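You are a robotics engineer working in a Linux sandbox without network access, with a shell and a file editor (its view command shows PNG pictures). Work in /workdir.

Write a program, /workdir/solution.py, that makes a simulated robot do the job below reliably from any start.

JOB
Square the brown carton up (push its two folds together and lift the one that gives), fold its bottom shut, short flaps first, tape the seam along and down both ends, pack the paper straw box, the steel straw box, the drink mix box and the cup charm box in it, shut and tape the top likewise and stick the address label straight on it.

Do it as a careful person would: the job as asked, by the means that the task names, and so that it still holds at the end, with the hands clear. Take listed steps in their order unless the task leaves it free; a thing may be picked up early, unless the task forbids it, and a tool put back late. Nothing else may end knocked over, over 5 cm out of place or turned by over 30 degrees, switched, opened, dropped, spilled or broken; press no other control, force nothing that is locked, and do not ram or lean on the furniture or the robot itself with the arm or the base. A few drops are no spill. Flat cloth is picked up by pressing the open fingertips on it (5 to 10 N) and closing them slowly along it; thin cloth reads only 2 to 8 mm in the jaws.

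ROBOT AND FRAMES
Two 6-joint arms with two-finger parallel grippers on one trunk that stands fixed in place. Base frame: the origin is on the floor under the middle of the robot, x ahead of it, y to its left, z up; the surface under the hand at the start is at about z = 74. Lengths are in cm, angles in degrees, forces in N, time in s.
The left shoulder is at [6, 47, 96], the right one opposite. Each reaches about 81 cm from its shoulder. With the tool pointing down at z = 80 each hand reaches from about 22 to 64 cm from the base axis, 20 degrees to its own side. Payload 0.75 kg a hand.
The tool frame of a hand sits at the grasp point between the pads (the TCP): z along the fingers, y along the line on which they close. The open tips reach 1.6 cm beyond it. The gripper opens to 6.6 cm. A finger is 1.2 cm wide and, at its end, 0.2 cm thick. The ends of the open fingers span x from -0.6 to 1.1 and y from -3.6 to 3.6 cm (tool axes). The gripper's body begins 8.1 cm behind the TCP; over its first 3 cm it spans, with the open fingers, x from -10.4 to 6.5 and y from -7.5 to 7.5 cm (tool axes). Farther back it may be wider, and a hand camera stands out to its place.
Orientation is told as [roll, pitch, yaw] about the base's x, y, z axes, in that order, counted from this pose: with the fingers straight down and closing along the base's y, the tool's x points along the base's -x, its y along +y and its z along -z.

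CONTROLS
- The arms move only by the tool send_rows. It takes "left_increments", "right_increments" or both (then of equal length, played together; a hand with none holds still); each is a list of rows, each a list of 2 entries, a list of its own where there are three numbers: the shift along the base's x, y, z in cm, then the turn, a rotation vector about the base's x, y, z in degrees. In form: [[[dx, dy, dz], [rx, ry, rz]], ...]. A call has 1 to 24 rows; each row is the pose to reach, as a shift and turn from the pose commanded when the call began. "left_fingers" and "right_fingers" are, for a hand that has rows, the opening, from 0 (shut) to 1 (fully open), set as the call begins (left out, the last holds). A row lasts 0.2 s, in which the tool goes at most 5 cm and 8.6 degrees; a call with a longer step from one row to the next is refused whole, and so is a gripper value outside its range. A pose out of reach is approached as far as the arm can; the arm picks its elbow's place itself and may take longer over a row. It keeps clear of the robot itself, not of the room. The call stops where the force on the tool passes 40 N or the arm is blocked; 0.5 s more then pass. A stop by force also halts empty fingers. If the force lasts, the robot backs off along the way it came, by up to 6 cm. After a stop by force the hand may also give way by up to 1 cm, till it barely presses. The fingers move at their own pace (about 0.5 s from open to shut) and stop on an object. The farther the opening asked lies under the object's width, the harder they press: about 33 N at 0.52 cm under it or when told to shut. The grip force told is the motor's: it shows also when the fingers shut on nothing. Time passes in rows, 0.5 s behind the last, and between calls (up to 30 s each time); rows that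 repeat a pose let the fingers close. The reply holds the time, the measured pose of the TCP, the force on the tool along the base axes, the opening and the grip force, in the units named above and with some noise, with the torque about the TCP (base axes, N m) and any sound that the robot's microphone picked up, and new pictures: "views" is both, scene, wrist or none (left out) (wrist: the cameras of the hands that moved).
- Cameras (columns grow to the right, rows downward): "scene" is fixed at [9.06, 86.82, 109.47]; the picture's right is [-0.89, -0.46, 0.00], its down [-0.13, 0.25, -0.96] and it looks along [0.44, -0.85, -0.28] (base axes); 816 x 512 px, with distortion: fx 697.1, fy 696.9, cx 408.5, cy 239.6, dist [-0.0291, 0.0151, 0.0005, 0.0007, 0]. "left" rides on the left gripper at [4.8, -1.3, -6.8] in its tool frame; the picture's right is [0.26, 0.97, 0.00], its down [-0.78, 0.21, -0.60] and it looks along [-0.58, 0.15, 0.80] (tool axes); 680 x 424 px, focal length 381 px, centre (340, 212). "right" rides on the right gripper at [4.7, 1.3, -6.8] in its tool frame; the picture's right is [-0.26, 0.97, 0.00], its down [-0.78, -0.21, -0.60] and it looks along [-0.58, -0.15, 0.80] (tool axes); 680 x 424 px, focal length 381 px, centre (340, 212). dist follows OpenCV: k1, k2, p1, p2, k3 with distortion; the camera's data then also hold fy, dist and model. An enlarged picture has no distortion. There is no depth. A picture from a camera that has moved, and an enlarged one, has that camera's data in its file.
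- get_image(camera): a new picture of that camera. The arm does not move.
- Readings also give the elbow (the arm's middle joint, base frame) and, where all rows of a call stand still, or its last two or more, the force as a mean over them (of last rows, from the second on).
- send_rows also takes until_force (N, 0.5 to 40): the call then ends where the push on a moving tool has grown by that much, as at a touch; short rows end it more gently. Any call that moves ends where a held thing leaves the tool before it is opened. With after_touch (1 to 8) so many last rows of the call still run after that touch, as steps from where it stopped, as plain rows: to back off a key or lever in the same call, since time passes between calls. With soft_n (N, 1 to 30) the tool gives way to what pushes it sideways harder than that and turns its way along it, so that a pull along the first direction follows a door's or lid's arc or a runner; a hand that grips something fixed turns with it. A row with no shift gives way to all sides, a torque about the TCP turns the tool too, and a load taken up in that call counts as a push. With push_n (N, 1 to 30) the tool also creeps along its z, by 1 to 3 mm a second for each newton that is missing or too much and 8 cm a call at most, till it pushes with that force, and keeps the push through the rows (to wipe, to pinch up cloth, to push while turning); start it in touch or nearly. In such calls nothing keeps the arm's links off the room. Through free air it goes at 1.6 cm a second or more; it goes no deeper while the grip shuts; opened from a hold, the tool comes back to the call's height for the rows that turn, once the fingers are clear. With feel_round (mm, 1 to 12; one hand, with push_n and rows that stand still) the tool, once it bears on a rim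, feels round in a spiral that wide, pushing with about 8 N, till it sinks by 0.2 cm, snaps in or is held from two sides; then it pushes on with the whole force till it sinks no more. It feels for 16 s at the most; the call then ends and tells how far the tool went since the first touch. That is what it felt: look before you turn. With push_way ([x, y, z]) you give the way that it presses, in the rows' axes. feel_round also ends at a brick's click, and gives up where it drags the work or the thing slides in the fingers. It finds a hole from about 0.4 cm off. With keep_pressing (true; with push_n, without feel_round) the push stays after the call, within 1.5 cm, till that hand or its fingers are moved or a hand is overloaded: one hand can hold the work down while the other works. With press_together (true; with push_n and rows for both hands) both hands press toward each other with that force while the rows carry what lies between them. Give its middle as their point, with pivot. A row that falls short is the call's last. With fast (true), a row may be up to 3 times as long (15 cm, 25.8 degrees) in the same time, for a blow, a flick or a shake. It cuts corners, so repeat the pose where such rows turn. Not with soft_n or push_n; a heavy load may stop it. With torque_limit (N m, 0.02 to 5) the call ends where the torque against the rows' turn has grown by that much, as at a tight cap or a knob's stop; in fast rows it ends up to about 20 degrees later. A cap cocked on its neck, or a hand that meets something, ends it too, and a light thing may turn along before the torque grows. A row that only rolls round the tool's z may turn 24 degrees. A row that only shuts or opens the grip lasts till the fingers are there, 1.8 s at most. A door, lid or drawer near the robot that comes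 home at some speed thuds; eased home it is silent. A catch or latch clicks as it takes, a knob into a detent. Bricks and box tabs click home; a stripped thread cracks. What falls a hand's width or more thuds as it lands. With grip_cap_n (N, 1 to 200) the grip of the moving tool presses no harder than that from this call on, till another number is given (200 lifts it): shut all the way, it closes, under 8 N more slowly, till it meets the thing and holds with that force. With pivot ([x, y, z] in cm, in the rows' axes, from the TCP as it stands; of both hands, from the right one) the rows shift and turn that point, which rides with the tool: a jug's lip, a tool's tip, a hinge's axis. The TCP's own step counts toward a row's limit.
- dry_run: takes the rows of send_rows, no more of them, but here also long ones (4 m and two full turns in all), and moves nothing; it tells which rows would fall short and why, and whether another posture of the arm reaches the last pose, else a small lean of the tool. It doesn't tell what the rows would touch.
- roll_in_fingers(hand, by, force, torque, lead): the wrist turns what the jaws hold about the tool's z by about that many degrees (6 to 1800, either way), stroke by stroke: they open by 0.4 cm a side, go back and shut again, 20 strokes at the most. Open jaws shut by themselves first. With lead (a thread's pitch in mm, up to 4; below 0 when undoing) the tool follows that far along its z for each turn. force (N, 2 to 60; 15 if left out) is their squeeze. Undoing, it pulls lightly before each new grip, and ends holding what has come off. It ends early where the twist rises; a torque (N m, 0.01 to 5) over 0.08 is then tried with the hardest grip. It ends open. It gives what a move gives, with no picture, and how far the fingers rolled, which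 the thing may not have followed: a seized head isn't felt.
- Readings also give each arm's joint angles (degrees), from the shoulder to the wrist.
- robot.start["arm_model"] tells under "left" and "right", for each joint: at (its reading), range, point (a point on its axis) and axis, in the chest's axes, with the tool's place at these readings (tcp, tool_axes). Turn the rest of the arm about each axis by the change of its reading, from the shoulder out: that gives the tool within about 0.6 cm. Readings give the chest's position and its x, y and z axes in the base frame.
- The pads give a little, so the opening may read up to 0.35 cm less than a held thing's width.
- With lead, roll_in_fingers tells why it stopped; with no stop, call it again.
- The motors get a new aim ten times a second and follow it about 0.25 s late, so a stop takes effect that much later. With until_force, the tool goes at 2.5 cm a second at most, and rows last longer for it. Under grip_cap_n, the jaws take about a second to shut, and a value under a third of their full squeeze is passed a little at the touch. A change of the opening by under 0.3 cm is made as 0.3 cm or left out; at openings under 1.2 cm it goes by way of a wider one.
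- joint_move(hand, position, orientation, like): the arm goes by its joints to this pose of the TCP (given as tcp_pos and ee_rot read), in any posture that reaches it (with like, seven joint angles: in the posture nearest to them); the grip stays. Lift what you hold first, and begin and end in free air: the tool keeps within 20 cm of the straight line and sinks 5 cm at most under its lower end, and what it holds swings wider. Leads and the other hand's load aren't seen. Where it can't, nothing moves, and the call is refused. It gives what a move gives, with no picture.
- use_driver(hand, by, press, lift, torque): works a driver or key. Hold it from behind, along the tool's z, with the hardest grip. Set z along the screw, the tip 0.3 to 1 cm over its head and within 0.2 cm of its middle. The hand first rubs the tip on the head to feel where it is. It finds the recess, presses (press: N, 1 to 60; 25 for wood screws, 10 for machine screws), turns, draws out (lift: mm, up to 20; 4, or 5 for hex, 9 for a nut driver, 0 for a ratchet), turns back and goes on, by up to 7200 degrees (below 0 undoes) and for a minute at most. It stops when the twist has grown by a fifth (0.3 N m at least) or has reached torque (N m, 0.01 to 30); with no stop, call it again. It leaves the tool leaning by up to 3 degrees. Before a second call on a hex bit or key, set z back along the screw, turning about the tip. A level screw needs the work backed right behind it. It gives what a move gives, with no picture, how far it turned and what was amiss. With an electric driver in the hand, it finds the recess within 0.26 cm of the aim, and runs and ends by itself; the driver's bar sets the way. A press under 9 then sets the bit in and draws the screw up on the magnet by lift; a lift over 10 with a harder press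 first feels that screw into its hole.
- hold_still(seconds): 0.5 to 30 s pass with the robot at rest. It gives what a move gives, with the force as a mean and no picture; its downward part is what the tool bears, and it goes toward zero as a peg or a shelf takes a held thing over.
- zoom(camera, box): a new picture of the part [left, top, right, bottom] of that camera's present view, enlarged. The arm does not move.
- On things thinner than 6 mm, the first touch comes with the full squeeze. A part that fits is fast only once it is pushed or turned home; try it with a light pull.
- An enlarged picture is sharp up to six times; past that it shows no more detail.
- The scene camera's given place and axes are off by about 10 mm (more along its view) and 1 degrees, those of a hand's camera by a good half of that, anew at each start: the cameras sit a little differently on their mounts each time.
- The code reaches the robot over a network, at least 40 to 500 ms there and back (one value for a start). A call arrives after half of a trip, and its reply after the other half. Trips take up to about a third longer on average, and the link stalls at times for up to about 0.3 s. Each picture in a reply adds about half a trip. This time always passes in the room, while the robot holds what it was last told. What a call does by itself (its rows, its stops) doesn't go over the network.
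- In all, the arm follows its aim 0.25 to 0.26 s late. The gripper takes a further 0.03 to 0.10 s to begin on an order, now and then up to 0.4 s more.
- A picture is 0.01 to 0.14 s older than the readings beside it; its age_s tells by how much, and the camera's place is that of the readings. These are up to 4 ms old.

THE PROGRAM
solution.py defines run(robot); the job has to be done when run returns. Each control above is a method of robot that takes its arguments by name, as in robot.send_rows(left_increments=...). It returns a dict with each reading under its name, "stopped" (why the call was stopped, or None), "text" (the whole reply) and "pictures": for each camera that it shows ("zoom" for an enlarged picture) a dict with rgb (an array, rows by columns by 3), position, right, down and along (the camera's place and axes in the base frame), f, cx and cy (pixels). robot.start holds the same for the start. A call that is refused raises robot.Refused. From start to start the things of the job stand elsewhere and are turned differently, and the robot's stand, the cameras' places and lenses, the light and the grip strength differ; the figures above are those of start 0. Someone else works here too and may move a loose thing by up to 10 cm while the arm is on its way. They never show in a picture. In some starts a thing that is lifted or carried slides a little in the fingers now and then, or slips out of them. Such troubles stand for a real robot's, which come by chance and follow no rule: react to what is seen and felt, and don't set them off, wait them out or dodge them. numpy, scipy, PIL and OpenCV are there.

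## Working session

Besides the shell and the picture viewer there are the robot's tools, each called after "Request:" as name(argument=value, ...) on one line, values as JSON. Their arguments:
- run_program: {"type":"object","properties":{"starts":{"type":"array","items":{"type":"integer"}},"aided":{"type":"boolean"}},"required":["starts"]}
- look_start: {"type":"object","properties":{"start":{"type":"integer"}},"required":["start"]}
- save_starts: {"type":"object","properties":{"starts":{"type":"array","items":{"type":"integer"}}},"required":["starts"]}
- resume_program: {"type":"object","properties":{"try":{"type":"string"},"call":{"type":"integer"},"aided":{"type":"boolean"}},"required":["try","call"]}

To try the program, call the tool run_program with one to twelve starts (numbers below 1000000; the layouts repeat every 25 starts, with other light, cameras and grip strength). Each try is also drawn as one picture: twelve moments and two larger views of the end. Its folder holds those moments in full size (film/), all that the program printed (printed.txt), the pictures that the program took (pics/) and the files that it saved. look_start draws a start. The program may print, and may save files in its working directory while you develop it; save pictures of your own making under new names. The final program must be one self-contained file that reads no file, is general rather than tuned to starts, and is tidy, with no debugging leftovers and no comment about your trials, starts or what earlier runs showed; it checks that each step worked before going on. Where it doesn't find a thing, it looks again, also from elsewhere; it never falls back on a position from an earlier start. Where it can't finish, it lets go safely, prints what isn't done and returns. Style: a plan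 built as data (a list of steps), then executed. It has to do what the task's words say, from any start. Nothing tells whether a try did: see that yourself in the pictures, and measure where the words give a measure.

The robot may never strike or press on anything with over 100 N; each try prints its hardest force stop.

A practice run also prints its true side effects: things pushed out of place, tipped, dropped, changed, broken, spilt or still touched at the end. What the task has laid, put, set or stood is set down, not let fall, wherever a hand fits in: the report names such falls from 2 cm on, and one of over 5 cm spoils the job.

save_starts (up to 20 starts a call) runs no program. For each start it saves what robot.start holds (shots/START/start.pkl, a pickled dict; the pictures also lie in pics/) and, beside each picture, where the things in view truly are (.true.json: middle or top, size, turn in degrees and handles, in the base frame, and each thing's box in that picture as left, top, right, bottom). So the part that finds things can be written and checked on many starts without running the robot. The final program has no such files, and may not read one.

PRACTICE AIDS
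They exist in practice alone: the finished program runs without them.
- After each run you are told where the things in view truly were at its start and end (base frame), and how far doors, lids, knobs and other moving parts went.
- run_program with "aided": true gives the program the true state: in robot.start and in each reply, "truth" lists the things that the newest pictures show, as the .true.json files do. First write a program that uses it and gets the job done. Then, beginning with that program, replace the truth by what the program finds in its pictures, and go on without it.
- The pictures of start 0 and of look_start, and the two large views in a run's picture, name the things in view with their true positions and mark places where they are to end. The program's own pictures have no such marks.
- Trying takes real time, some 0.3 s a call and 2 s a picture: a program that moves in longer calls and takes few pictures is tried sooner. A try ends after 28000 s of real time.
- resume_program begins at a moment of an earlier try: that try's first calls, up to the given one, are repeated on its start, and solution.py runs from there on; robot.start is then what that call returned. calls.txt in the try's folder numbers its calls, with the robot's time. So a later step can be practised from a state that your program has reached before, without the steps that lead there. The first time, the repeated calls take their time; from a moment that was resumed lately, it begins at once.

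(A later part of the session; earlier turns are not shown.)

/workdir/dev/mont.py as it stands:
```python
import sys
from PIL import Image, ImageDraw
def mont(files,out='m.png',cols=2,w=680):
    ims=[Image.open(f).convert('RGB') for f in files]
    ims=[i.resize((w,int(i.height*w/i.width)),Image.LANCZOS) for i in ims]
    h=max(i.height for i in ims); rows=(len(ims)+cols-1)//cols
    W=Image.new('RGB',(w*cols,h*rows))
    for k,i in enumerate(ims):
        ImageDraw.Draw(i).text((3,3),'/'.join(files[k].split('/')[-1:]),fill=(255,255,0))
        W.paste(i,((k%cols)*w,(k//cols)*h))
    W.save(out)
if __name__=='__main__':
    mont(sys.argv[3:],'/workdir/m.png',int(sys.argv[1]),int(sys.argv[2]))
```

Request:
run_program(starts=[0,12,9,16], aided=true)

```text
start 0: the program ran to its end; ended at 1694 s after 763 calls; force stops 0; side effects: none; picture: runs/103_start0/film.png
truly, at the start (base frame, cm): brown carton middle [49.2, 4.8, 74.2], turned -95.0 degrees; paper straw box middle [52.5, 44.5, 76.0], turned -4.0 degrees; brown carton inside top [45.0, 5.1, 81.3], turned -95.0 degrees; steel straw box middle [52.0, 37.3, 75.6], turned -4.0 degrees; drink mix box middle [56.7, 29.6, 76.2], turned -4.0 degrees; cup charm box middle [46.3, 30.3, 75.9], turned -4.0 degrees; address label middle [59.3, -26.8, 81.5], turned -80.0 degrees; brown carton back bottom flap middle [39.7, -8.4, 75.1], turned to 0.0 degrees (shut 90.0, open 0.0); brown carton right bottom flap middle [39.8, -12.0, 74.4], turned to -0.0 degrees (shut 90.0, open 0.0); brown carton front bottom flap middle [40.8, 5.5, 74.2], turned to 0.0 degrees (shut 90.0, open 0.0); brown carton left bottom flap middle [41.5, 9.0, 74.8], turned to 0.0 degrees (shut 90.0, open 0.0); white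 goods tray middle [52.0, 37.2, 74.6], turned -94.0 degrees; brown carton back wall middle [48.0, -9.1, 75.1], turned to 178.0 degrees (shut 90.0, open 0.0); brown carton left wall middle [49.5, 8.3, 74.8], turned to 2.0 degrees (shut 90.0, open 0.0); brown carton back top flap middle [56.4, -9.9, 75.1], turned to 0.0 degrees (shut 90.0, open 0.0); brown carton front top flap middle [57.5, 4.1, 74.2], turned to 0.0 degrees (shut 90.0, open 0.0)
truly, at the end (base frame, cm): brown carton middle [47.0, -17.1, 79.0], turned -87.0 degrees; address label middle [59.3, -26.8, 81.5], turned -80.0 degrees; brown carton right top flap middle [40.1, -24.6, 83.4], turned to 90.0 degrees (shut 90.0, open 0.0); brown carton right wall middle [40.3, -28.2, 79.0], turned to 89.2 degrees (shut 90.0, open 0.0); brown carton back top flap middle [36.2, -17.7, 83.8], turned to 90.3 degrees (shut 90.0, open 0.0); white goods tray middle [52.0, 37.2, 74.6], turned -94.0 degrees; brown carton front top flap middle [43.4, -17.2, 83.8], turned to 89.9 degrees (shut 90.0, open 0.0); brown carton back wall middle [32.6, -17.9, 79.0], turned to 90.8 degrees (shut 90.0, open 0.0)
truly, parts that move: brown carton back bottom flap turns from 90 (shut) to 0 (open) degrees: 0 at the start, -1.3 to 90.3 on the way, 90 at the end; brown carton right bottom flap turns from 90 (shut) to 0 (open) degrees: -0 at the start, -0.1 to 132.8 on the way, 89.7 at the end; brown carton front bottom flap turns from 90 (shut) to 0 (open) degrees: 0 at the start, -0.6 to 90.3 on the way, 90 at the end; brown carton left bottom flap turns from 90 (shut) to 0 (open) degrees: 0 at the start, 0 to 133.5 on the way, 89.7 at the end; brown carton back wall turns from 90 (shut) to 0 (open) degrees: 178 at the start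, 45 to 178 on the way, 90.8 at the end; brown carton left wall turns from 90 (shut) to 0 (open) degrees: 2 at the start, 2 to 90.7 on the way, 89.2 at the end; brown carton back top flap turns from 90 (shut) to 0 (open) degrees: 0 at the start, -108.2 to 90.3 on the way, 90.3 at the end; brown carton front top flap turns from 90 (shut) to 0 (open) degrees: 0 at the start, -100.8 to 90.3 on the way, 89.9 at the end
arton #676 sup=0.75 p=[ 39.5 -18.   79. ] yaw=89 ez=1.00 o=90 b=81,90,91,90 t=95,90,90,90 ERR=[ 0.1 -0.1 -0. ][ 0.  0. -0.] o0 ft5
== tape_seam #676 cpu=121
glance #679 sup=0.72 p=[ 39.5 -18.   79. ] yaw=89 ez=1.00 o=90 b=81,90,91,90 t=95,90,90,90 ERR=[ 0.2 -0.1 -0. ][ 0.  0. -0.] o0 ft5
hold #687 sup=0.64 numbers=[ -9.   -1.3  -1.6  -2.1 111.7   2.8   0.1   0.1   0.1   0.1   0.3   0.4   0.1   0.2   0.3] score=1.44
   >> #699 heard: snap, rip
   >> #720 heard: snap
  heard heard: snap
== put_gun #721 cpu=124
   >> #722 heard: thud
   >> #722 stopped in row 13 (right hand): the held thing left the tool; the commanded pose is now the measured one
  a move was stopped: stopped in row 13 (right hand): the held thing left the tool; the commanded pose is now the measured one
TROUBLE #722 a move was stopped: stopped in row 13 (right hand): the held thing left the tool; the commanded pose is now the measured one
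  true p=[ 39.8 -17.5  79. ] yaw=93 ez=1.00 o=89 b=90,90,90,90 t=90,90,90,90
carton #730 sup=0.62 p=[ 39.9 -17.2  79. ] yaw=93 ez=1.00 o=87 b=81,90,91,90 t=96,95,88,95 ERR=[ 0.1  0.3 -0. ][-0. -0.  0.] o-3 ft6 lt5 rt5
== slide_carton -18 #730 cpu=128
== take_gun #730 cpu=128
hover #733 sup=0.00 p=[ 37.6 -35.7  76.9] yaw=-7.2
tape gun #735 sup=0.00 p=[ 38.  -31.8  76.9] yaw=34.8  err=[-27.6   6.8  -3.3] -8.2
tape gun #737 sup=0.00 p=[ 39.2 -33.4  76.9] yaw=40.8  err=[-26.4   5.2  -3.3] -2.2
tape gun #739 sup=0.00 p=[ 34.6 -28.6  76.9] yaw=4.8  err=[-31.   10.   -3.3] -38.2
  the tape gun was not found
TROUBLE #739 the tape gun was not found
  true p=[ 39.8 -17.5  79. ] yaw=93 ez=1.00 o=89 b=81,90,90,90 t=90,90,90,95
carton #746 sup=0.55 p=[ 40.  -17.5  79. ] yaw=93 ez=1.00 o=90 b=81,90,91,90 t=96,90,86,95 ERR=[ 0.2 -0.  -0. ][ 0. -0.  0.] o1 ft6 bt-5 rt5
carton #750 sup=0.71 p=[ 40.  -17.4  79. ] yaw=93 ez=1.00 o=92 b=81,90,91,90 t=97,100,92,95 ERR=[ 0.2  0.1 -0. ][-0. -0.  0.] o3 ft7 lt10 rt5
== slide_carton -18 #750 cpu=147
== take_gun #750 cpu=147
hover #752 sup=0.00 p=[ 50.9 -33.4  76.9] yaw=-13.3
tape gun #754 sup=0.00 p=[ 41.4 -29.8  76.9] yaw=34.8  err=[-24.2   8.8  -3.3] -8.2
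tape gun #756 sup=0.01 p=[ 39.3 -31.9  76.9] yaw=46.5  err=[-26.3   6.7  -3.3] 3.5
tape gun #758 sup=0.00 p=[ 35.2 -28.6  76.9] yaw=22.8  err=[-30.4  10.   -3.3] -20.2
  the tape gun was not found
TROUBLE #758 the tape gun was not found
  true p=[ 39.8 -17.5  79. ] yaw=93 ez=1.00 o=89 b=81,90,90,90 t=90,90,90,90
Not done: tape the top; stick the label on; press the label down.

start 12: the program ran to its end; ended at 1904 s after 809 calls; force stops 0; side effects: none; picture: runs/103_start12/film.png
truly, at the start (base frame, cm): brown carton middle [48.4, -11.0, 74.2], turned -85.0 degrees; paper straw box middle [50.9, 30.1, 76.0], turned -5.0 degrees; brown carton inside top [44.2, -11.4, 81.3], turned -85.0 degrees; steel straw box middle [50.3, 22.9, 75.6], turned -5.0 degrees; drink mix box middle [54.8, 15.1, 76.2], turned -5.0 degrees; cup charm box middle [44.5, 16.0, 75.9], turned -5.0 degrees; address label middle [56.3, -41.9, 81.5], turned -81.0 degrees; brown carton back bottom flap middle [41.4, -25.8, 75.1], turned to 0.0 degrees (shut 90.0, open 0.0); brown carton front bottom flap middle [40.0, -11.8, 74.2], turned to 0.0 degrees (shut 90.0, open 0.0); brown carton left bottom flap middle [40.1, -8.3, 74.8], turned to 0.0 degrees (shut 90.0, open 0.0); brown carton back wall middle [49.7, -25.0, 75.1], turned to 178.0 degrees (shut 90.0, open 0.0); brown carton left wall middle [48.1, -7.5, 74.8], turned to 2.0 degrees (shut 90.0, open 0.0); brown carton back top flap middle [58.1, -24.2, 75.1], turned to 0.0 degrees (shut 90.0, open 0.0); brown carton front top flap middle [56.7, -10.2, 74.2], turned to 0.0 degrees (shut 90.0, open 0.0); brown carton left top flap middle [56.0, -6.8, 74.8], turned to 0.0 degrees (shut 90.0, open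 0.0); label feeder middle [58.9, -41.5, 77.7], turned -81.0 degrees
truly, at the end (base frame, cm): brown carton middle [47.1, -12.1, 79.0], turned -90.0 degrees; address label middle [36.8, -12.2, 84.0], turned 0.0 degrees; brown carton right top flap middle [40.0, -19.2, 83.4], turned to 89.9 degrees (shut 90.0, open 0.0); brown carton right wall middle [40.0, -22.8, 79.0], turned to 90.3 degrees (shut 90.0, open 0.0); red tape gun middle [50.2, -57.0, 76.9], turned -2.0 degrees; label feeder middle [58.9, -41.5, 77.7], turned -81.0 degrees; brown carton back top flap middle [36.3, -12.1, 83.8], turned to 90.2 degrees (shut 90.0, open 0.0); brown carton front top flap middle [43.6, -12.2, 83.8], turned to 90.0 degrees (shut 90.0, open 0.0); brown carton back wall middle [32.8, -12.1, 79.0], turned to 89.7 degrees (shut 90.0, open 0.0)
truly, parts that move: brown carton back bottom flap turns from 90 (shut) to 0 (open) degrees: 0 at the start, -1.2 to 90.3 on the way, 90 at the end; brown carton front bottom flap turns from 90 (shut) to 0 (open) degrees: 0 at the start, -0.4 to 90.3 on the way, 90 at the end; brown carton left bottom flap turns from 90 (shut) to 0 (open) degrees: 0 at the start, 0 to 133.2 on the way, 89.7 at the end; brown carton back wall turns from 90 (shut) to 0 (open) degrees: 178 at the start, 45 to 178 on the way, 89.7 at the end; brown carton left wall turns from 90 (shut) to 0 (open) degrees: 2 at the start, 2 to 92.4 on the way, 90.3 at the end; brown carton back top flap turns from 90 (shut) to 0 (open) degrees: 0 at the start, -101.5 to 90.3 on the way, 90.2 at the end; brown carton front top flap turns from 90 (shut) to 0 (open) degrees: 0 at the start, -96.1 to 90.3 on the way, 90 at the end; brown carton left top flap turns from 90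 (shut) to 0 (open) degrees: 0 at the start, 0 to 129.5 on the way, 89.9 at the end
4  -1.5  -0.7 115.9   0.2  -0.    0.3   0.3   0.   -0.    0.3   0.2   0.2   0.3] score=1.22
   >> #655 heard: snap
  heard heard: snap
carton #658 sup=0.74 p=[ 38.5 -18.   79. ] yaw=91 ez=1.00 o=91 b=89,90,96,90 t=90,90,90,90 ERR=[-1.   0.1 -0. ][0. 0. 0.] o1 bb6
== tape_seam #658 cpu=125
glance #661 sup=0.74 p=[ 38.6 -18.   79. ] yaw=91 ez=1.00 o=91 b=89,90,96,90 t=90,90,90,90 ERR=[-1.   0.1 -0. ][0. 0. 0.] o1 bb6
hold #669 sup=0.60 numbers=[ -9.4  -1.2  -1.4  -2.  115.3   2.7  -0.2   0.2   0.3  -0.1   0.3   0.3   0.    0.1   0.3] score=1.23
   >> #702 heard: snap
  heard heard: snap
== put_gun #703 cpu=127
tape gun #712 sup=0.68 p=[ 49.4 -56.9  76.9] yaw=-2.1  err=[-0.8  0.1  0. ] -0.1
== check_tape #712 cpu=128
carton #716 sup=0.67 p=[ 39.  -17.6  79. ] yaw=94 ez=1.00 o=91 b=89,90,96,90 t=90,90,90,90 ERR=[-0.9  0.2 -0. ][0. 0. 1.] o1 bb6
0.65/0.13 0.82/0.36 0.83/0.36 0.86/0.36 0.86/0.36 0.88/0.37 0.89/0.37 0.89/0.37 0.90/0.37 0.88/0.37 0.87/0.35 0.58/0.30 0.57/0.30 0.56/0.30   bare left [(-11, 4), (-11, 3), (-11, 2)]
0.53/0.30 0.51/0.31 0.52/0.31   bare right []
stick the label on
== take_label #720 cpu=128
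glance #723 sup=0.42 p=[ 39.6 -26.1  79. ] yaw=93 ez=1.00 o=95 b=89,90,96,90 t=90,90,90,90 ERR=[-0.3 -8.3 -0. ][ 0. -0.  0.] o5 
carton #727 sup=0.74 p=[ 39.  -17.5  79. ] yaw=94 ez=1.00 o=90 b=89,90,96,90 t=90,90,90,90 ERR=[-0.9  0.2 -0. ][0. 0. 1.] o-0 bb6
carton #742 sup=0.66 p=[ 39.1 -12.   79. ] yaw=91 ez=1.00 o=91 b=89,90,96,90 t=90,90,90,90 ERR=[-0.9  0.1 -0. ][-0.  0.  1.] o1 bb6
label #745 sup=0.92 p=[ 55.6 -41.6  81.5] yaw=9.2  err=[-0.7  0.3  0. ] 0.2
hover #749 sup=0.90 p=[ 55.7 -41.5  81.5] yaw=9.2
== sight_label #755 cpu=130
held #761 sup=0.98 numbers=[-0.3 -0.1 -0.  12.5]
== stick_label #761 cpu=130
glance #762 sup=0.67 p=[ 39. -12.  79.] yaw=91 ez=1.00 o=90 b=89,90,96,90 t=90,90,90,90 ERR=[-1.   0.1 -0. ][ 0. -0.  0.] o-0 bb6
  label off #779 g=1.22 tip=[ 29.9 -45.9 106.2]  {'centre': [36.8, -12.2, 84.0], 'size': [7.6, 11.4, 0.0], 'yaw': 0.0, 'tilt': 0, 'foot_top_z': [84.0, 84.0]}
press the label down
== press_label #779 cpu=130
  label pressed #800 g=1.22 tip=[ 29.9 -46.  106.6]  {'centre': [36.8, -12.2, 84.0], 'size': [7.6, 11.4, 0.0], 'yaw': 0.0, 'tilt': 0, 'foot_top_z': [84.0, 84.0]}
== check_label #800 cpu=131
carton #804 sup=0.70 p=[ 39. -12.  79.] yaw=91 ez=1.00 o=91 b=89,90,96,90 t=90,90,90,90 ERR=[-0.9  0.1 -0. ][-0. -0.  1.] o1 bb6
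label #806 sup=0.96 p=[ 35.9 -12.   84. ] yaw=90.7  err=[-0.9  0.2 -0. ] 0.7
The job is done.

start 9: the program ran to its end; ended at 1901 s after 809 calls; force stops 1, the hardest at 40 N; side effects: none; picture: runs/103_start9/film.png
truly, at the start (base frame, cm): brown carton middle [42.4, -5.9, 74.2], turned -82.0 degrees; paper straw box middle [46.2, 36.5, 76.0], turned -7.0 degrees; brown carton inside top [38.3, -6.5, 81.3], turned -82.0 degrees; steel straw box middle [45.3, 29.3, 75.6], turned -7.0 degrees; drink mix box middle [49.5, 21.3, 76.2], turned -7.0 degrees; cup charm box middle [39.2, 22.6, 75.9], turned -7.0 degrees; address label middle [51.0, -36.4, 81.5], turned -93.0 degrees; white goods tray middle [45.2, 29.2, 74.6], turned -97.0 degrees; brown carton left bottom flap middle [34.0, -3.6, 74.8], turned to 0.0 degrees (shut 90.0, open 0.0); brown carton front bottom flap middle [34.1, -7.1, 74.2], turned to 0.0 degrees (shut 90.0, open 0.0); brown carton back bottom flap middle [36.1, -20.9, 75.1], turned to 0.0 degrees (shut 90.0, open 0.0); brown carton left wall middle [41.9, -2.4, 74.8], turned to 2.0 degrees (shut 90.0, open 0.0); brown carton left top flap middle [49.8, -1.3, 74.8], turned to 0.0 degrees (shut 90.0, open 0.0); brown carton right bottom flap middle [37.0, -24.4, 74.4], turned to -0.0 degrees (shut 90.0, open 0.0); brown carton back wall middle [44.4, -19.8, 75.1], turned to 178.0 degrees (shut 90.0, open 0.0); brown carton front top flap middle [50.7, -4.7, 74.2], turned to 0.0 degrees (shut 90.0, open 0.0)
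truly, at the end (base frame, cm): brown carton middle [44.6, -12.6, 79.0], turned -90.0 degrees; address label middle [34.5, -12.6, 84.0], turned 1.0 degrees; red tape gun middle [44.9, -54.4, 76.9], turned 15.0 degrees; brown carton right top flap middle [37.5, -19.8, 83.4], turned to 90.0 degrees (shut 90.0, open 0.0); brown carton right wall middle [37.5, -23.3, 79.0], turned to 89.6 degrees (shut 90.0, open 0.0); label feeder middle [53.6, -36.5, 77.7], turned -93.0 degrees; white goods tray middle [45.2, 29.2, 74.6], turned -97.0 degrees; brown carton back top flap middle [33.8, -12.7, 83.8], turned to 90.3 degrees (shut 90.0, open 0.0); brown carton front top flap middle [41.1, -12.6, 83.8], turned to 90.0 degrees (shut 90.0, open 0.0); brown carton back wall middle [30.3, -12.7, 79.0], turned to 90.4 degrees (shut 90.0, open 0.0)
truly, parts that move: brown carton left bottom flap turns from 90 (shut) to 0 (open) degrees: 0 at the start, 0 to 133.5 on the way, 89.7 at the end; brown carton front bottom flap turns from 90 (shut) to 0 (open) degrees: 0 at the start, 0 to 90.3 on the way, 90 at the end; brown carton back bottom flap turns from 90 (shut) to 0 (open) degrees: 0 at the start, -1.3 to 90.3 on the way, 90 at the end; brown carton left wall turns from 90 (shut) to 0 (open) degrees: 2 at the start, 2 to 92.4 on the way, 89.6 at the end; brown carton left top flap turns from 90 (shut) to 0 (open) degrees: 0 at the start, -0.1 to 133.6 on the way, 90 at the end; brown carton right bottom flap turns from 90 (shut) to 0 (open) degrees: -0 at the start, -0.1 to 133.1 on the way, 89.7 at the end; brown carton back wall turns from 90 (shut) to 0 (open) degrees: 178 at the start, 45 to 178 on the way, 90.4 at the end; brown carton front top flap turns from 90 (shut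) to 0 (open) degrees: 0 at the start, -102.3 to 90.3 on the way, 90 at the end
 -9.1  -1.4  -1.1  -0.7 112.6  -0.4  -0.1   0.2   0.1  -0.    0.1   0.2  -0.    0.1   0.1] score=1.17
   >> #656 heard: snap
  heard heard: snap
carton #659 sup=0.75 p=[ 36.3 -18.2  79. ] yaw=90 ez=1.00 o=91 b=90,90,91,90 t=91,90,90,90 ERR=[-0.5 -0.  -0. ][ 0.  0. -1.] o1 
== tape_seam #659 cpu=65
glance #662 sup=0.73 p=[ 36.2 -18.2  79. ] yaw=90 ez=1.00 o=91 b=90,90,91,90 t=91,90,90,90 ERR=[-0.5 -0.  -0. ][ 0.  0. -0.] o1 
hold #669 sup=0.60 numbers=[ -9.1  -1.2  -1.3  -2.7 111.5   2.7  -0.2   0.1   0.3   0.    0.1   0.3   0.    0.2   0.2] score=1.4
   >> #702 heard: snap
  heard heard: snap
== put_gun #703 cpu=68
tape gun #712 sup=0.80 p=[ 44.2 -54.5  76.9] yaw=14.6  err=[-0.7 -0.1  0. ] -0.4
== check_tape #712 cpu=68
carton #716 sup=0.64 p=[ 36.2 -18.1  79. ] yaw=90 ez=1.00 o=90 b=90,90,91,90 t=91,90,90,90 ERR=[-0.6  0.1 -0. ][-0. -0.  0.] o1 
0.82/0.21 0.88/0.33 0.87/0.34 0.89/0.33 0.89/0.34 0.88/0.34 0.91/0.33 0.91/0.34 0.89/0.35 0.89/0.35 0.88/0.32 0.64/0.29 0.63/0.29 0.59/0.29   bare left [(-11, 4), (-11, 3), (-11, 2)]
0.45/0.23 0.45/0.24 0.45/0.24   bare right []
stick the label on
== take_label #720 cpu=69
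glance #723 sup=0.37 p=[ 36.2 -27.2  79. ] yaw=89 ez=1.00 o=97 b=90,90,91,90 t=91,90,90,90 ERR=[-0.6 -9.  -0. ][ 0. -0. -1.] o8 
carton #727 sup=0.67 p=[ 36.2 -18.1  79. ] yaw=90 ez=1.00 o=90 b=90,90,91,90 t=91,90,90,90 ERR=[-0.6  0.1 -0. ][-0. -0. -0.] o0 
carton #742 sup=0.70 p=[ 36.7 -11.9  79. ] yaw=89 ez=1.00 o=90 b=90,90,91,90 t=91,90,90,90 ERR=[-0.5  0.  -0. ][-0. -0. -0.] o0 
label #745 sup=0.90 p=[ 50.5 -36.3  81.5] yaw=-3.6  err=[-0.5  0.1  0. ] -0.6
hover #749 sup=0.49 p=[ 50.6 -36.4  81.5] yaw=-3.6
== sight_label #755 cpu=70
held #761 sup=0.97 numbers=[-0.7 -0.1 -0.1 12.8]
== stick_label #761 cpu=71
glance #762 sup=0.62 p=[ 36.6 -12.   79. ] yaw=89 ez=1.00 o=90 b=90,90,91,90 t=91,90,90,90 ERR=[-0.7 -0.1 -0. ][ 0.  0. -0.] o0 
  label off #778 g=1.22 tip=[ 29.9 -46.  106.2]  {'centre': [34.3, -12.0, 84.1], 'size': [7.6, 11.4, 0.0], 'yaw': 0.0, 'tilt': 0, 'foot_top_z': [84.0, 84.2]}
press the label down
== press_label #778 cpu=71
  label pressed #799 g=1.22 tip=[ 29.9 -46.  106.6]  {'centre': [34.5, -12.6, 84.0], 'size': [7.6, 11.4, 0.0], 'yaw': 1.0, 'tilt': 0, 'foot_top_z': [84.0, 84.0]}
== check_label #799 cpu=71
carton #803 sup=0.64 p=[ 36.9 -12.6  79. ] yaw=90 ez=1.00 o=90 b=90,90,91,90 t=91,90,90,90 ERR=[-0.5  0.1 -0. ][ 0.  0. -0.] o0 
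label #806 sup=0.93 p=[ 33.9 -12.5  84. ] yaw=90.4  err=[-0.6  0.1 -0. ] -0.6
The job is done.

start 16: the program ran to its end; ended at 1812 s after 812 calls; force stops 0; side effects: none; picture: runs/103_start16/film.png
truly, at the start (base frame, cm): brown carton middle [44.0, 4.0, 74.2], turned -90.0 degrees; paper straw box middle [47.5, 45.4, 76.0], turned -5.0 degrees; brown carton inside top [39.8, 4.0, 81.3], turned -90.0 degrees; steel straw box middle [46.8, 38.2, 75.6], turned -5.0 degrees; drink mix box middle [51.3, 30.4, 76.2], turned -5.0 degrees; cup charm box middle [41.0, 31.3, 75.9], turned -5.0 degrees; address label middle [52.2, -26.4, 81.5], turned -86.0 degrees; white goods tray middle [46.8, 38.1, 74.6], turned -95.0 degrees; brown carton back bottom flap middle [35.7, -10.0, 75.1], turned to 0.0 degrees (shut 90.0, open 0.0); brown carton front bottom flap middle [35.6, 4.0, 74.2], turned to 0.0 degrees (shut 90.0, open 0.0); brown carton left bottom flap middle [36.0, 7.5, 74.8], turned to 0.0 degrees (shut 90.0, open 0.0); brown carton left wall middle [44.0, 7.6, 74.8], turned to 2.0 degrees (shut 90.0, open 0.0); brown carton back wall middle [44.0, -9.9, 75.1], turned to 178.0 degrees (shut 90.0, open 0.0); brown carton left top flap middle [52.0, 7.6, 74.8], turned to 0.0 degrees (shut 90.0, open 0.0); brown carton front top flap middle [52.4, 4.1, 74.2], turned to 0.0 degrees (shut 90.0, open 0.0); brown carton back top flap middle [52.4, -9.9, 75.1], turned to 0.0 degrees (shut 90.0, open 0.0)
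truly, at the end (base frame, cm): brown carton middle [44.5, -4.4, 79.0], turned -90.0 degrees; cup charm box middle [34.2, -4.9, 79.4], turned -90.0 degrees; address label middle [34.2, -4.2, 84.0], turned 0.0 degrees; red tape gun middle [42.8, -43.7, 76.9], turned -5.0 degrees; white goods tray middle [46.8, 38.1, 74.6], turned -95.0 degrees; brown carton right top flap middle [37.3, -11.5, 83.4], turned to 89.9 degrees (shut 90.0, open 0.0); brown carton right wall middle [37.3, -15.0, 79.0], turned to 89.7 degrees (shut 90.0, open 0.0); label feeder middle [54.8, -26.2, 77.7], turned -86.0 degrees
truly, parts that move: brown carton back bottom flap turns from 90 (shut) to 0 (open) degrees: 0 at the start, -1.2 to 90.3 on the way, 90 at the end; brown carton front bottom flap turns from 90 (shut) to 0 (open) degrees: 0 at the start, -0.8 to 90.3 on the way, 90 at the end; brown carton left bottom flap turns from 90 (shut) to 0 (open) degrees: 0 at the start, 0 to 133.1 on the way, 89.7 at the end; brown carton left wall turns from 90 (shut) to 0 (open) degrees: 2 at the start, 2 to 91.3 on the way, 89.7 at the end; brown carton back wall turns from 90 (shut) to 0 (open) degrees: 178 at the start, 45 to 178 on the way, 90.3 at the end; brown carton left top flap turns from 90 (shut) to 0 (open) degrees: 0 at the start, 0 to 133.7 on the way, 89.9 at the end; brown carton front top flap turns from 90 (shut) to 0 (open) degrees: 0 at the start, -96.6 to 90.3 on the way, 89.9 at the end; brown carton back top flap turns from 90 (shut) to 0 (open) degrees: 0 at the start, -106.8 to 90.3 on the way, 90.3 at the end
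he tape does not cover the seam and both ends
  true p=[ 38.1 -17.7  79. ] yaw=91 ez=1.00 o=90 b=89,90,95,90 t=90,90,90,90
carton #659 sup=0.61 p=[ 38.5 -17.7  79. ] yaw=92 ez=1.00 o=91 b=89,90,95,90 t=94,90,89,105 ERR=[ 0.4 -0.  -0. ][ 0. -0.  0.] o2 rt15
== slide_carton -18 #659 cpu=63
== take_gun #659 cpu=63
hover #661 sup=0.48 p=[ 43.7 -43.9  76.9] yaw=-5.8
== tack_seam top #666 cpu=64
== tape_seam #666 cpu=64
glance #669 sup=0.65 p=[ 38.4 -17.7  79. ] yaw=91 ez=1.00 o=91 b=89,90,95,90 t=94,90,89,105 ERR=[ 0.3 -0.  -0. ][ 0. -0. -0.] o1 
hold #677 sup=0.60 numbers=[ -9.   -1.4  -1.7  -0.3 115.5   0.3  -0.1   0.2   0.3   0.1  -0.1   0.3   0.1   0.2   0. ] score=1.24
   >> #710 heard: snap
  heard heard: snap
== put_gun #711 cpu=67
tape gun #720 sup=0.66 p=[ 43.  -43.7  76.9] yaw=-6.2  err=[0.2 0.  0. ] -1.2
== check_tape #720 cpu=67
carton #724 sup=0.60 p=[ 38.5 -17.7  79. ] yaw=92 ez=1.00 o=91 b=89,90,95,90 t=94,90,89,105 ERR=[ 0.4  0.  -0. ][ 0. -0.  0.] o2 rt15
0.78/0.44 0.82/0.33 0.83/0.34 0.84/0.34 0.87/0.35 0.87/0.36 0.88/0.35 0.90/0.36 0.90/0.37 0.89/0.36 0.89/0.33 0.78/0.31 0.76/0.31 0.77/0.33   bare left [(-11, 4), (-11, 3), (-11, 2)]
0.52/0.30 0.50/0.30 0.50/0.30   bare right []
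stick the label on
== take_label #728 cpu=67
glance #732 sup=0.66 p=[ 38.5 -17.4  79. ] yaw=91 ez=1.00 o=89 b=89,90,95,90 t=94,90,89,105 ERR=[ 0.4  0.3 -0. ][ 0. -0. -0.] o-0 rt15
carton #745 sup=0.70 p=[37.7 -4.2 79. ] yaw=90 ez=1.00 o=92 b=89,90,95,90 t=94,90,89,105 ERR=[ 0.3  0.  -0. ][-0.  0.  0.] o2 bb5 rt15
label #749 sup=0.92 p=[ 52.6 -26.2  81.5] yaw=4.0  err=[0.4 0.2 0. ] 0.0
hover #753 sup=0.42 p=[ 52.5 -26.6  81.5] yaw=4.3
== sight_label #759 cpu=69
held #765 sup=0.97 numbers=[-0.3 -0.1  0.5 10.7]
== stick_label #765 cpu=69
glance #766 sup=0.65 p=[37.5 -4.2 79. ] yaw=90 ez=1.00 o=91 b=89,90,95,90 t=94,90,89,105 ERR=[ 0.2 -0.  -0. ][ 0. -0.  0.] o2 bb5
  label off #781 g=1.2 tip=[ 29.8 -45.9 106.2]  {'centre': [34.2, -4.1, 84.0], 'size': [7.6, 11.4, 0.0], 'yaw': 0.0, 'tilt': 0, 'foot_top_z': [84.0, 84.1]}
press the label down
== press_label #781 cpu=69
  label pressed #802 g=1.2 tip=[ 29.9 -46.  106.6]  {'centre': [34.2, -4.2, 84.0], 'size': [7.6, 11.4, 0.0], 'yaw': 0.0, 'tilt': 0, 'foot_top_z': [84.0, 84.1]}
== check_label #802 cpu=70
carton #806 sup=0.72 p=[37.6 -4.3 79. ] yaw=90 ez=1.00 o=90 b=89,90,95,90 t=94,90,89,105 ERR=[ 0.3  0.1 -0. ][-0. -0.  0.] o0 bb5 rt15
label #808 sup=0.82 p=[34.4 -4.1 84. ] yaw=89.9  err=[ 0.2  0.1 -0. ] -0.1
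The job is done.
```

```bash
cd /workdir; cat > dev/dg.sh <<'E'
#!/bin/bash
# digest of runs: troubles, stops, odd sounds
cd /workdir
for d in runs/$1*; do echo "--- $d: $(tail -1 $d/printed.txt)"; awk '/^==/{s=$2" "$3" "$4} /TROUBLE|>> #/{ if ($0 !~ /heard: snap$/) print "  ["s"] " substr($0,1,150)}' $d/printed.txt; done
E
chmod +x dev/dg.sh; dev/dg.sh 103; python3 dev/mont.py 3 600 runs/103_start0/x0722* runs/103_start0/x0739* runs/103_start16/x*.jpg runs/103_start9/x*.jpg runs/103_start12/x*.jpg 2>&1 | tail -1
```

```text
--- runs/103_start0: Not done: tape the top; stick the label on; press the label down.
  [pack paper straw]    >> #426 stopped in row 6 (left hand): the held thing left the tool; the commanded pose is now the measured one
  [pack paper straw] TROUBLE #426 a move was stopped: stopped in row 6 (left hand): the held thing left the tool; the commanded pose is now the measured one
  [pack drink mix]    >> #484 stopped in row 8 (left hand): the held thing left the tool; the commanded pose is now the measured one
  [pack drink mix] TROUBLE #484 a move was stopped: stopped in row 8 (left hand): the held thing left the tool; the commanded pose is now the measured one
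  [tape_seam #676 cpu=121]    >> #699 heard: snap, rip
  [put_gun #721 cpu=124]    >> #722 heard: thud
  [put_gun #721 cpu=124]    >> #722 stopped in row 13 (right hand): the held thing left the tool; the commanded pose is now the measured one
  [put_gun #721 cpu=124] TROUBLE #722 a move was stopped: stopped in row 13 (right hand): the held thing left the tool; the commanded pose is now the measured one
  [take_gun #730 cpu=128] TROUBLE #739 the tape gun was not found
  [take_gun #750 cpu=147] TROUBLE #758 the tape gun was not found
--- runs/103_start12: The job is done.
--- runs/103_start16: The job is done.
  [check_tape #635 cpu=57] TROUBLE #652 the tape does not cover the seam and both ends
--- runs/103_start9: The job is done.
  [align #57 cpu=8]    >> #83 stopped in row 2 (right hand): the force on the tool passed its limit at 40 N (the readings are from after the stop); the commanded pose is 
  [align #57 cpu=8] TROUBLE #83 a move was stopped: stopped in row 2 (right hand): the force on the tool passed its limit at 40 N (the readings are from after the stop); 
FileNotFoundError: [Errno 2] No such file or directory: 'runs/103_start0/x0722*'
```

View /workdir/runs/103_start0/film.png

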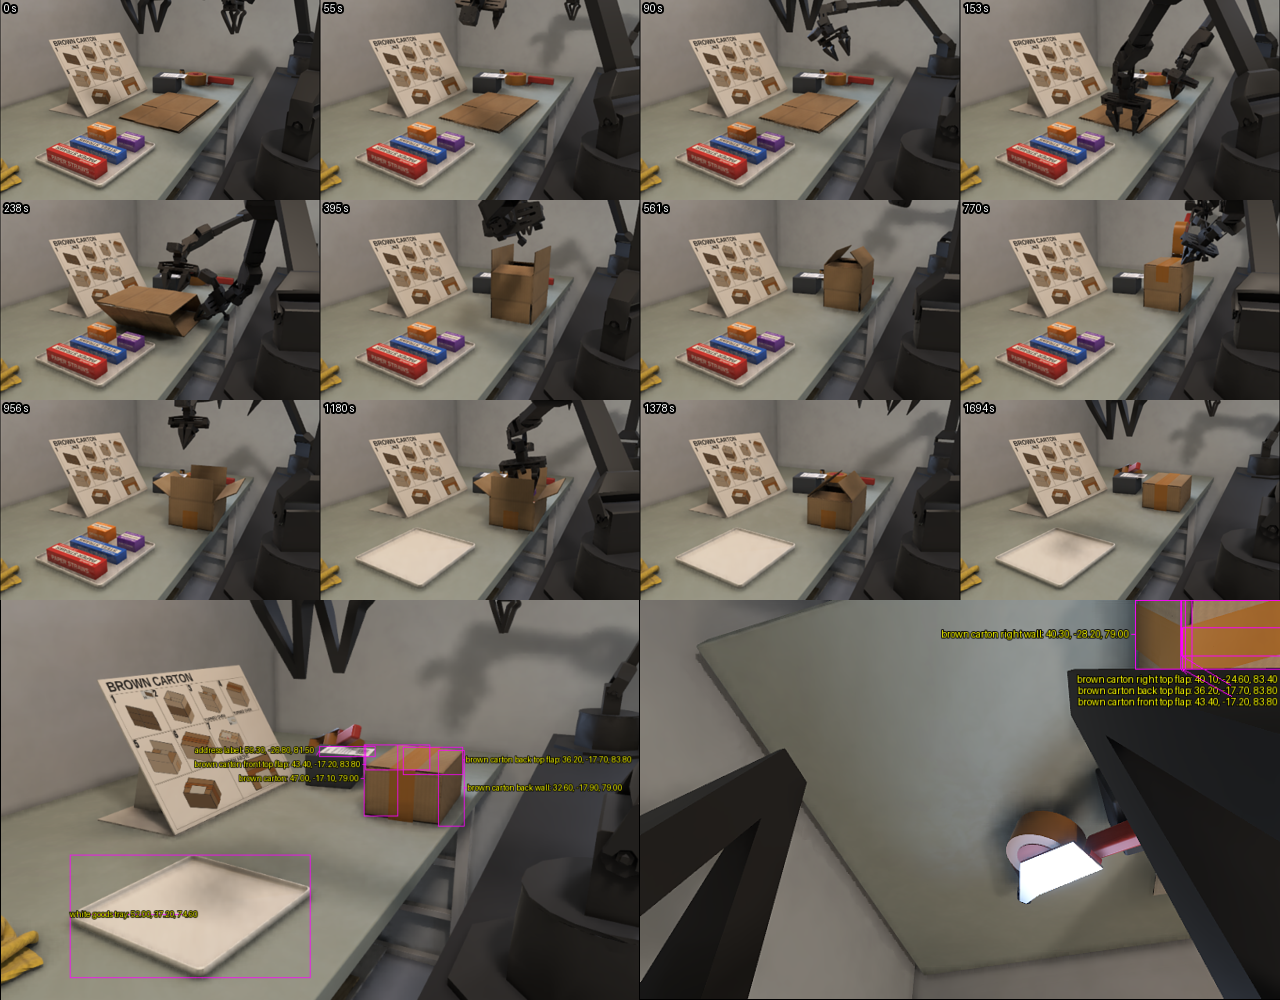

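```bash
cd /workdir && ls -l --time-style=full-iso runs/103*/printed.txt runs/103*/solution.py | cut -c24-; ls runs/103*/x*.jpg; python3 dev/mont.py 3 600 runs/103_start0/x04*.jpg runs/103_start0/x072* runs/103_start0/x074* runs/103_start16/x*.jpg runs/103_start9/x*.jpg; grep -n -A22 "== pack paper" runs/103_start0/printed.txt | cut -c1-150 | head -24;  grep -A9 "== pack drink" runs/103_start0/printed.txt | cut -c1-150 | head -16; grep -E "^hold|^==" runs/103_start0/printed.txt | grep -B1 ^hold | cut -c1-100; grep -A16 "== check_tape #635" runs/103_start16/printed.txt | cut -c1-200; grep -A16 "== align #57" runs/103_start9/printed.txt | cut -c1-170
```

```text
t  13554 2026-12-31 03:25:59.919350406 +0000 runs/103_start0/printed.txt
t 102609 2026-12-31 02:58:46.596384764 +0000 runs/103_start0/solution.py
t  12522 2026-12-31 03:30:31.844325712 +0000 runs/103_start12/printed.txt
t 102609 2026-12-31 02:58:46.701831159 +0000 runs/103_start12/solution.py
t  12697 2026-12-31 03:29:15.856242752 +0000 runs/103_start16/printed.txt
t 102609 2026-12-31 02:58:46.501136276 +0000 runs/103_start16/solution.py
t  12804 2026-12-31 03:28:53.293181433 +0000 runs/103_start9/printed.txt
t 102609 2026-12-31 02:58:46.296269009 +0000 runs/103_start9/solution.py
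runs/103_start0/x0427_trouble.jpg
runs/103_start0/x0485_trouble.jpg
runs/103_start0/x0723_trouble.jpg
runs/103_start0/x0740_trouble.jpg
runs/103_start0/x0759_trouble.jpg
runs/103_start16/x0653_trouble.jpg
runs/103_start9/x0084_trouble.jpg
88:== pack paper straw box #418 cpu=91
89-hover #422 sup=0.86 p=[52.6 44.5 76. ] yaw=-3.7
90-   >> #426 stopped in row 6 (left hand): the held thing left the tool; the commanded pose is now the measured one
91-  a move was stopped: stopped in row 6 (left hand): the held thing left the tool; the commanded pose is now the measured one
92-TROUBLE #426 a move was stopped: stopped in row 6 (left hand): the held thing left the tool; the commanded pose is now the measured one
93-  true p=[37.3  0.3 79. ] yaw=93 ez=1.00 o=89 b=81,90,91,90 t=-57,0,-61,0
94-carton #434 sup=0.75 p=[37.4  0.5 79. ] yaw=94 ez=1.00 o=90 b=81,90,91,90 t=-56,2,-59,1 ERR=[ 0.1  0.1 -0. ][0. 0. 1.] o1 
95:== pack paper straw box #434 cpu=97
96-hover #438 sup=0.88 p=[52.6 44.4 76. ] yaw=-3.7
97-glance #446 sup=0.64 p=[37.4  0.5 79. ] yaw=93 ez=1.00 o=89 b=81,90,91,90 t=-56,2,-59,1 ERR=[ 0.1  0.2 -0. ][0. 0. 0.] o0 
98-  gap 3.89 [-0.   0.2  0.1]
99-paper straw box #453 sup=0.55 p=[34.7  0.2 76.3] yaw=-85.9  err=[ 0.2 -0.   0. ] 0.1
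100-pack the steel straw box
101-== pack steel straw box #453 cpu=97
102-hover #458 sup=0.83 p=[52.1 37.3 75.6] yaw=-3.7
103-glance #465 sup=0.65 p=[37.4  0.5 79. ] yaw=94 ez=1.00 o=89 b=81,90,91,90 t=-56,2,-59,1 ERR=[ 0.1  0.1 -0. ][0. 0. 0.] o0 
104-  gap 3.92 [ 0.1 -0.1  0.3]
105-steel straw box #473 sup=0.89 p=[40.3  0.1 75.9] yaw=-86.3  err=[0.1 0.  0. ] 0.7
106-pack the drink mix box
107-== pack drink mix box #473 cpu=98
108-hover #478 sup=0.69 p=[56.8 29.6 76.2] yaw=-3.9
109-   >> #484 stopped in row 8 (left hand): the held thing left the tool; the commanded pose is now the measured one
110-  a move was stopped: stopped in row 8 (left hand): the held thing left the tool; the commanded pose is now the measured one
111-TROUBLE #484 a move was stopped: stopped in row 8 (left hand): the held thing left the tool; the commanded pose is now the measured one
== pack drink mix box #473 cpu=98
hover #478 sup=0.69 p=[56.8 29.6 76.2] yaw=-3.9
   >> #484 stopped in row 8 (left hand): the held thing left the tool; the commanded pose is now the measured one
  a move was stopped: stopped in row 8 (left hand): the held thing left the tool; the commanded pose is now the measured one
TROUBLE #484 a move was stopped: stopped in row 8 (left hand): the held thing left the tool; the commanded pose is now the measured one
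  true p=[37.1  0.3 79. ] yaw=94 ez=1.00 o=89 b=81,90,91,90 t=-57,0,-61,0
carton #491 sup=0.72 p=[37.2  0.3 79. ] yaw=94 ez=1.00 o=89 b=81,90,91,90 t=-56,1,-58,2 ERR=[ 0.1  0.  -0. ][ 0. -0.  1.] o0 
== pack drink mix box #491 cpu=103
hover #495 sup=0.67 p=[55.3 30.1 76.2] yaw=8.1
drink mix box #497 sup=0.73 p=[55.4 30.1 76.2] yaw=9.0  err=[0.2 0.  0. ] 1.0
hover #499 sup=0.71 p=[55.3 30.1 76.2] yaw=8.4
glance #506 sup=0.59 p=[37.2  0.5 79. ] yaw=94 ez=1.00 o=89 b=81,90,91,90 t=-56,1,-58,2 ERR=[ 0.1  0.2 -0. ][-0.  0.  0.] o0 
  gap 4.35 [-0.2  0.1  0.3]
drink mix box #514 sup=0.68 p=[39.9  0.5 78.9] yaw=-83.6  err=[-0.2 -0.   0. ] 0.4
pack the cup charm box
== pack cup charm box #514 cpu=104
== tack_seam bottom #246 cpu=69
hold #260 sup=0.55 numbers=[ -9.3  -1.6  -1.7   0.  114.6   0.1   0.    0.1  -0.    0.1   0.1   0.  
== tape_seam #289 cpu=77
hold #299 sup=0.59 numbers=[ -9.4  -1.5  -1.6  -0.9 114.3   0.2   0.3   0.   -0.1   0.1   0.1   0.  
--
== tack_seam top #639 cpu=116
hold #650 sup=0.54 numbers=[ -9.2  -1.5  -1.5  -0.1 110.7   0.   -0.1   0.1  -0.    0.   -0.    0.1 
== tape_seam #676 cpu=121
hold #687 sup=0.64 numbers=[ -9.   -1.3  -1.6  -2.1 111.7   2.8   0.1   0.1   0.1   0.1   0.3   0.4 
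== check_tape #635 cpu=57
carton #639 sup=0.67 p=[ 38.5 -17.7  79. ] yaw=91 ez=1.00 o=91 b=89,90,95,90 t=95,90,89,90 ERR=[ 0.4 -0.  -0. ][ 0. -0.  0.] o1 ft5
0.77/0.43 0.83/0.34 0.84/0.34 0.86/0.35 0.70/0.35 0.35/0.36 0.35/0.36 0.36/0.36 0.35/0.37 0.35/0.37 0.90/0.33 0.79/0.33 0.78/0.32 0.76/0.32   bare left [(0, 5), (2, 5), (4, 5), (6, 5), (8, 5), (-11, 4
0.35/0.36 0.35/0.36 0.36/0.36 0.36/0.37 0.36/0.36 0.52/0.31 0.50/0.30 0.50/0.30   bare right [(0, 5), (2, 5), (4, 5), (6, 5), (8, 5)]
0.35/0.37 0.35/0.36 0.36/0.37 0.37/0.38 0.37/0.38   bare left [(0, 5), (2, 5), (4, 5), (6, 5), (8, 5)]
0.35/0.37 0.36/0.37 0.36/0.37 0.37/0.38 0.37/0.38   bare right [(0, 5), (2, 5), (4, 5), (6, 5), (8, 5)]
0.34/0.36 0.35/0.35 0.35/0.37 0.35/0.36 0.35/0.37   bare left [(0, 5), (2, 5), (4, 5), (6, 5), (8, 5)]
0.35/0.36 0.36/0.37 0.35/0.37 0.36/0.36 0.36/0.37   bare right [(0, 5), (2, 5), (4, 5), (6, 5), (8, 5)]
  the tape does not cover the seam and both ends
TROUBLE #652 the tape does not cover the seam and both ends
  true p=[ 38.1 -17.7  79. ] yaw=91 ez=1.00 o=90 b=89,90,95,90 t=90,90,90,90
carton #659 sup=0.61 p=[ 38.5 -17.7  79. ] yaw=92 ez=1.00 o=91 b=89,90,95,90 t=94,90,89,105 ERR=[ 0.4 -0.  -0. ][ 0. -0.  0.] o2 rt15
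== slide_carton -18 #659 cpu=63
== take_gun #659 cpu=63
hover #661 sup=0.48 p=[ 43.7 -43.9  76.9] yaw=-5.8
== tack_seam top #666 cpu=64
== tape_seam #666 cpu=64
== align #57 cpu=8
glance #61 sup=0.83 p=[ 42.8 -12.7  74.6] yaw=98 ez=0.00 o=2  ERR=[-0.6  0.1 -0. ][-0. -0. -0.] o-0 
carton #74 sup=0.95 p=[40.6 -5.8 74.6] yaw=83 ez=0.00 o=2  ERR=[-0.5  0.2 -0. ][-0.  0. -0.] o0 
glance #77 sup=0.86 p=[40.5 -5.9 74.6] yaw=84 ez=0.00 o=2  ERR=[-0.5  0.1 -0. ][-0.  0.  0.] o-0 
   >> #83 stopped in row 2 (right hand): the force on the tool passed its limit at 40 N (the readings are from after the stop); the commanded pose is now the measured one
  a move was stopped: stopped in row 2 (right hand): the force on the tool passed its limit at 40 N (the readings are from after the stop); the commanded pose is now the 
TROUBLE #83 a move was stopped: stopped in row 2 (right hand): the force on the tool passed its limit at 40 N (the readings are from after the stop); the commanded pose i
  true p=[41.  -6.5 74.6] yaw=86 ez=-0.00 o=2 
carton #92 sup=0.97 p=[40.7 -6.5 74.6] yaw=84 ez=0.00 o=2  ERR=[-0.5  0.1 -0. ][ 0.  0. -0.] o0 
== align #92 cpu=9
glance #95 sup=0.89 p=[40.7 -6.5 74.6] yaw=84 ez=0.00 o=2  ERR=[-0.5  0.1 -0. ][-0.  0. -0.] o-0 
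carton #107 sup=0.96 p=[39.3 -5.6 74.6] yaw=89 ez=0.00 o=2  ERR=[-0.5  0.1 -0. ][ 0.  0. -0.] o0 
== open_carton #107 cpu=10
glance #111 sup=0.63 p=[39.4 -5.5 74.6] yaw=90 ez=0.00 o=2  ERR=[-0.5  0.2 -0.1][-0.  0. -0.] o-0 
span 29 35.938656611434254 33.72393310740567
carton #127 sup=0.81 p=[47.1 -5.3 77.9] yaw=86 ez=0.00 o=30  ERR=[-0.5  0.1 -0. ][-0.  0. -0.] o-0 
== square_carton #127 cpu=11
```

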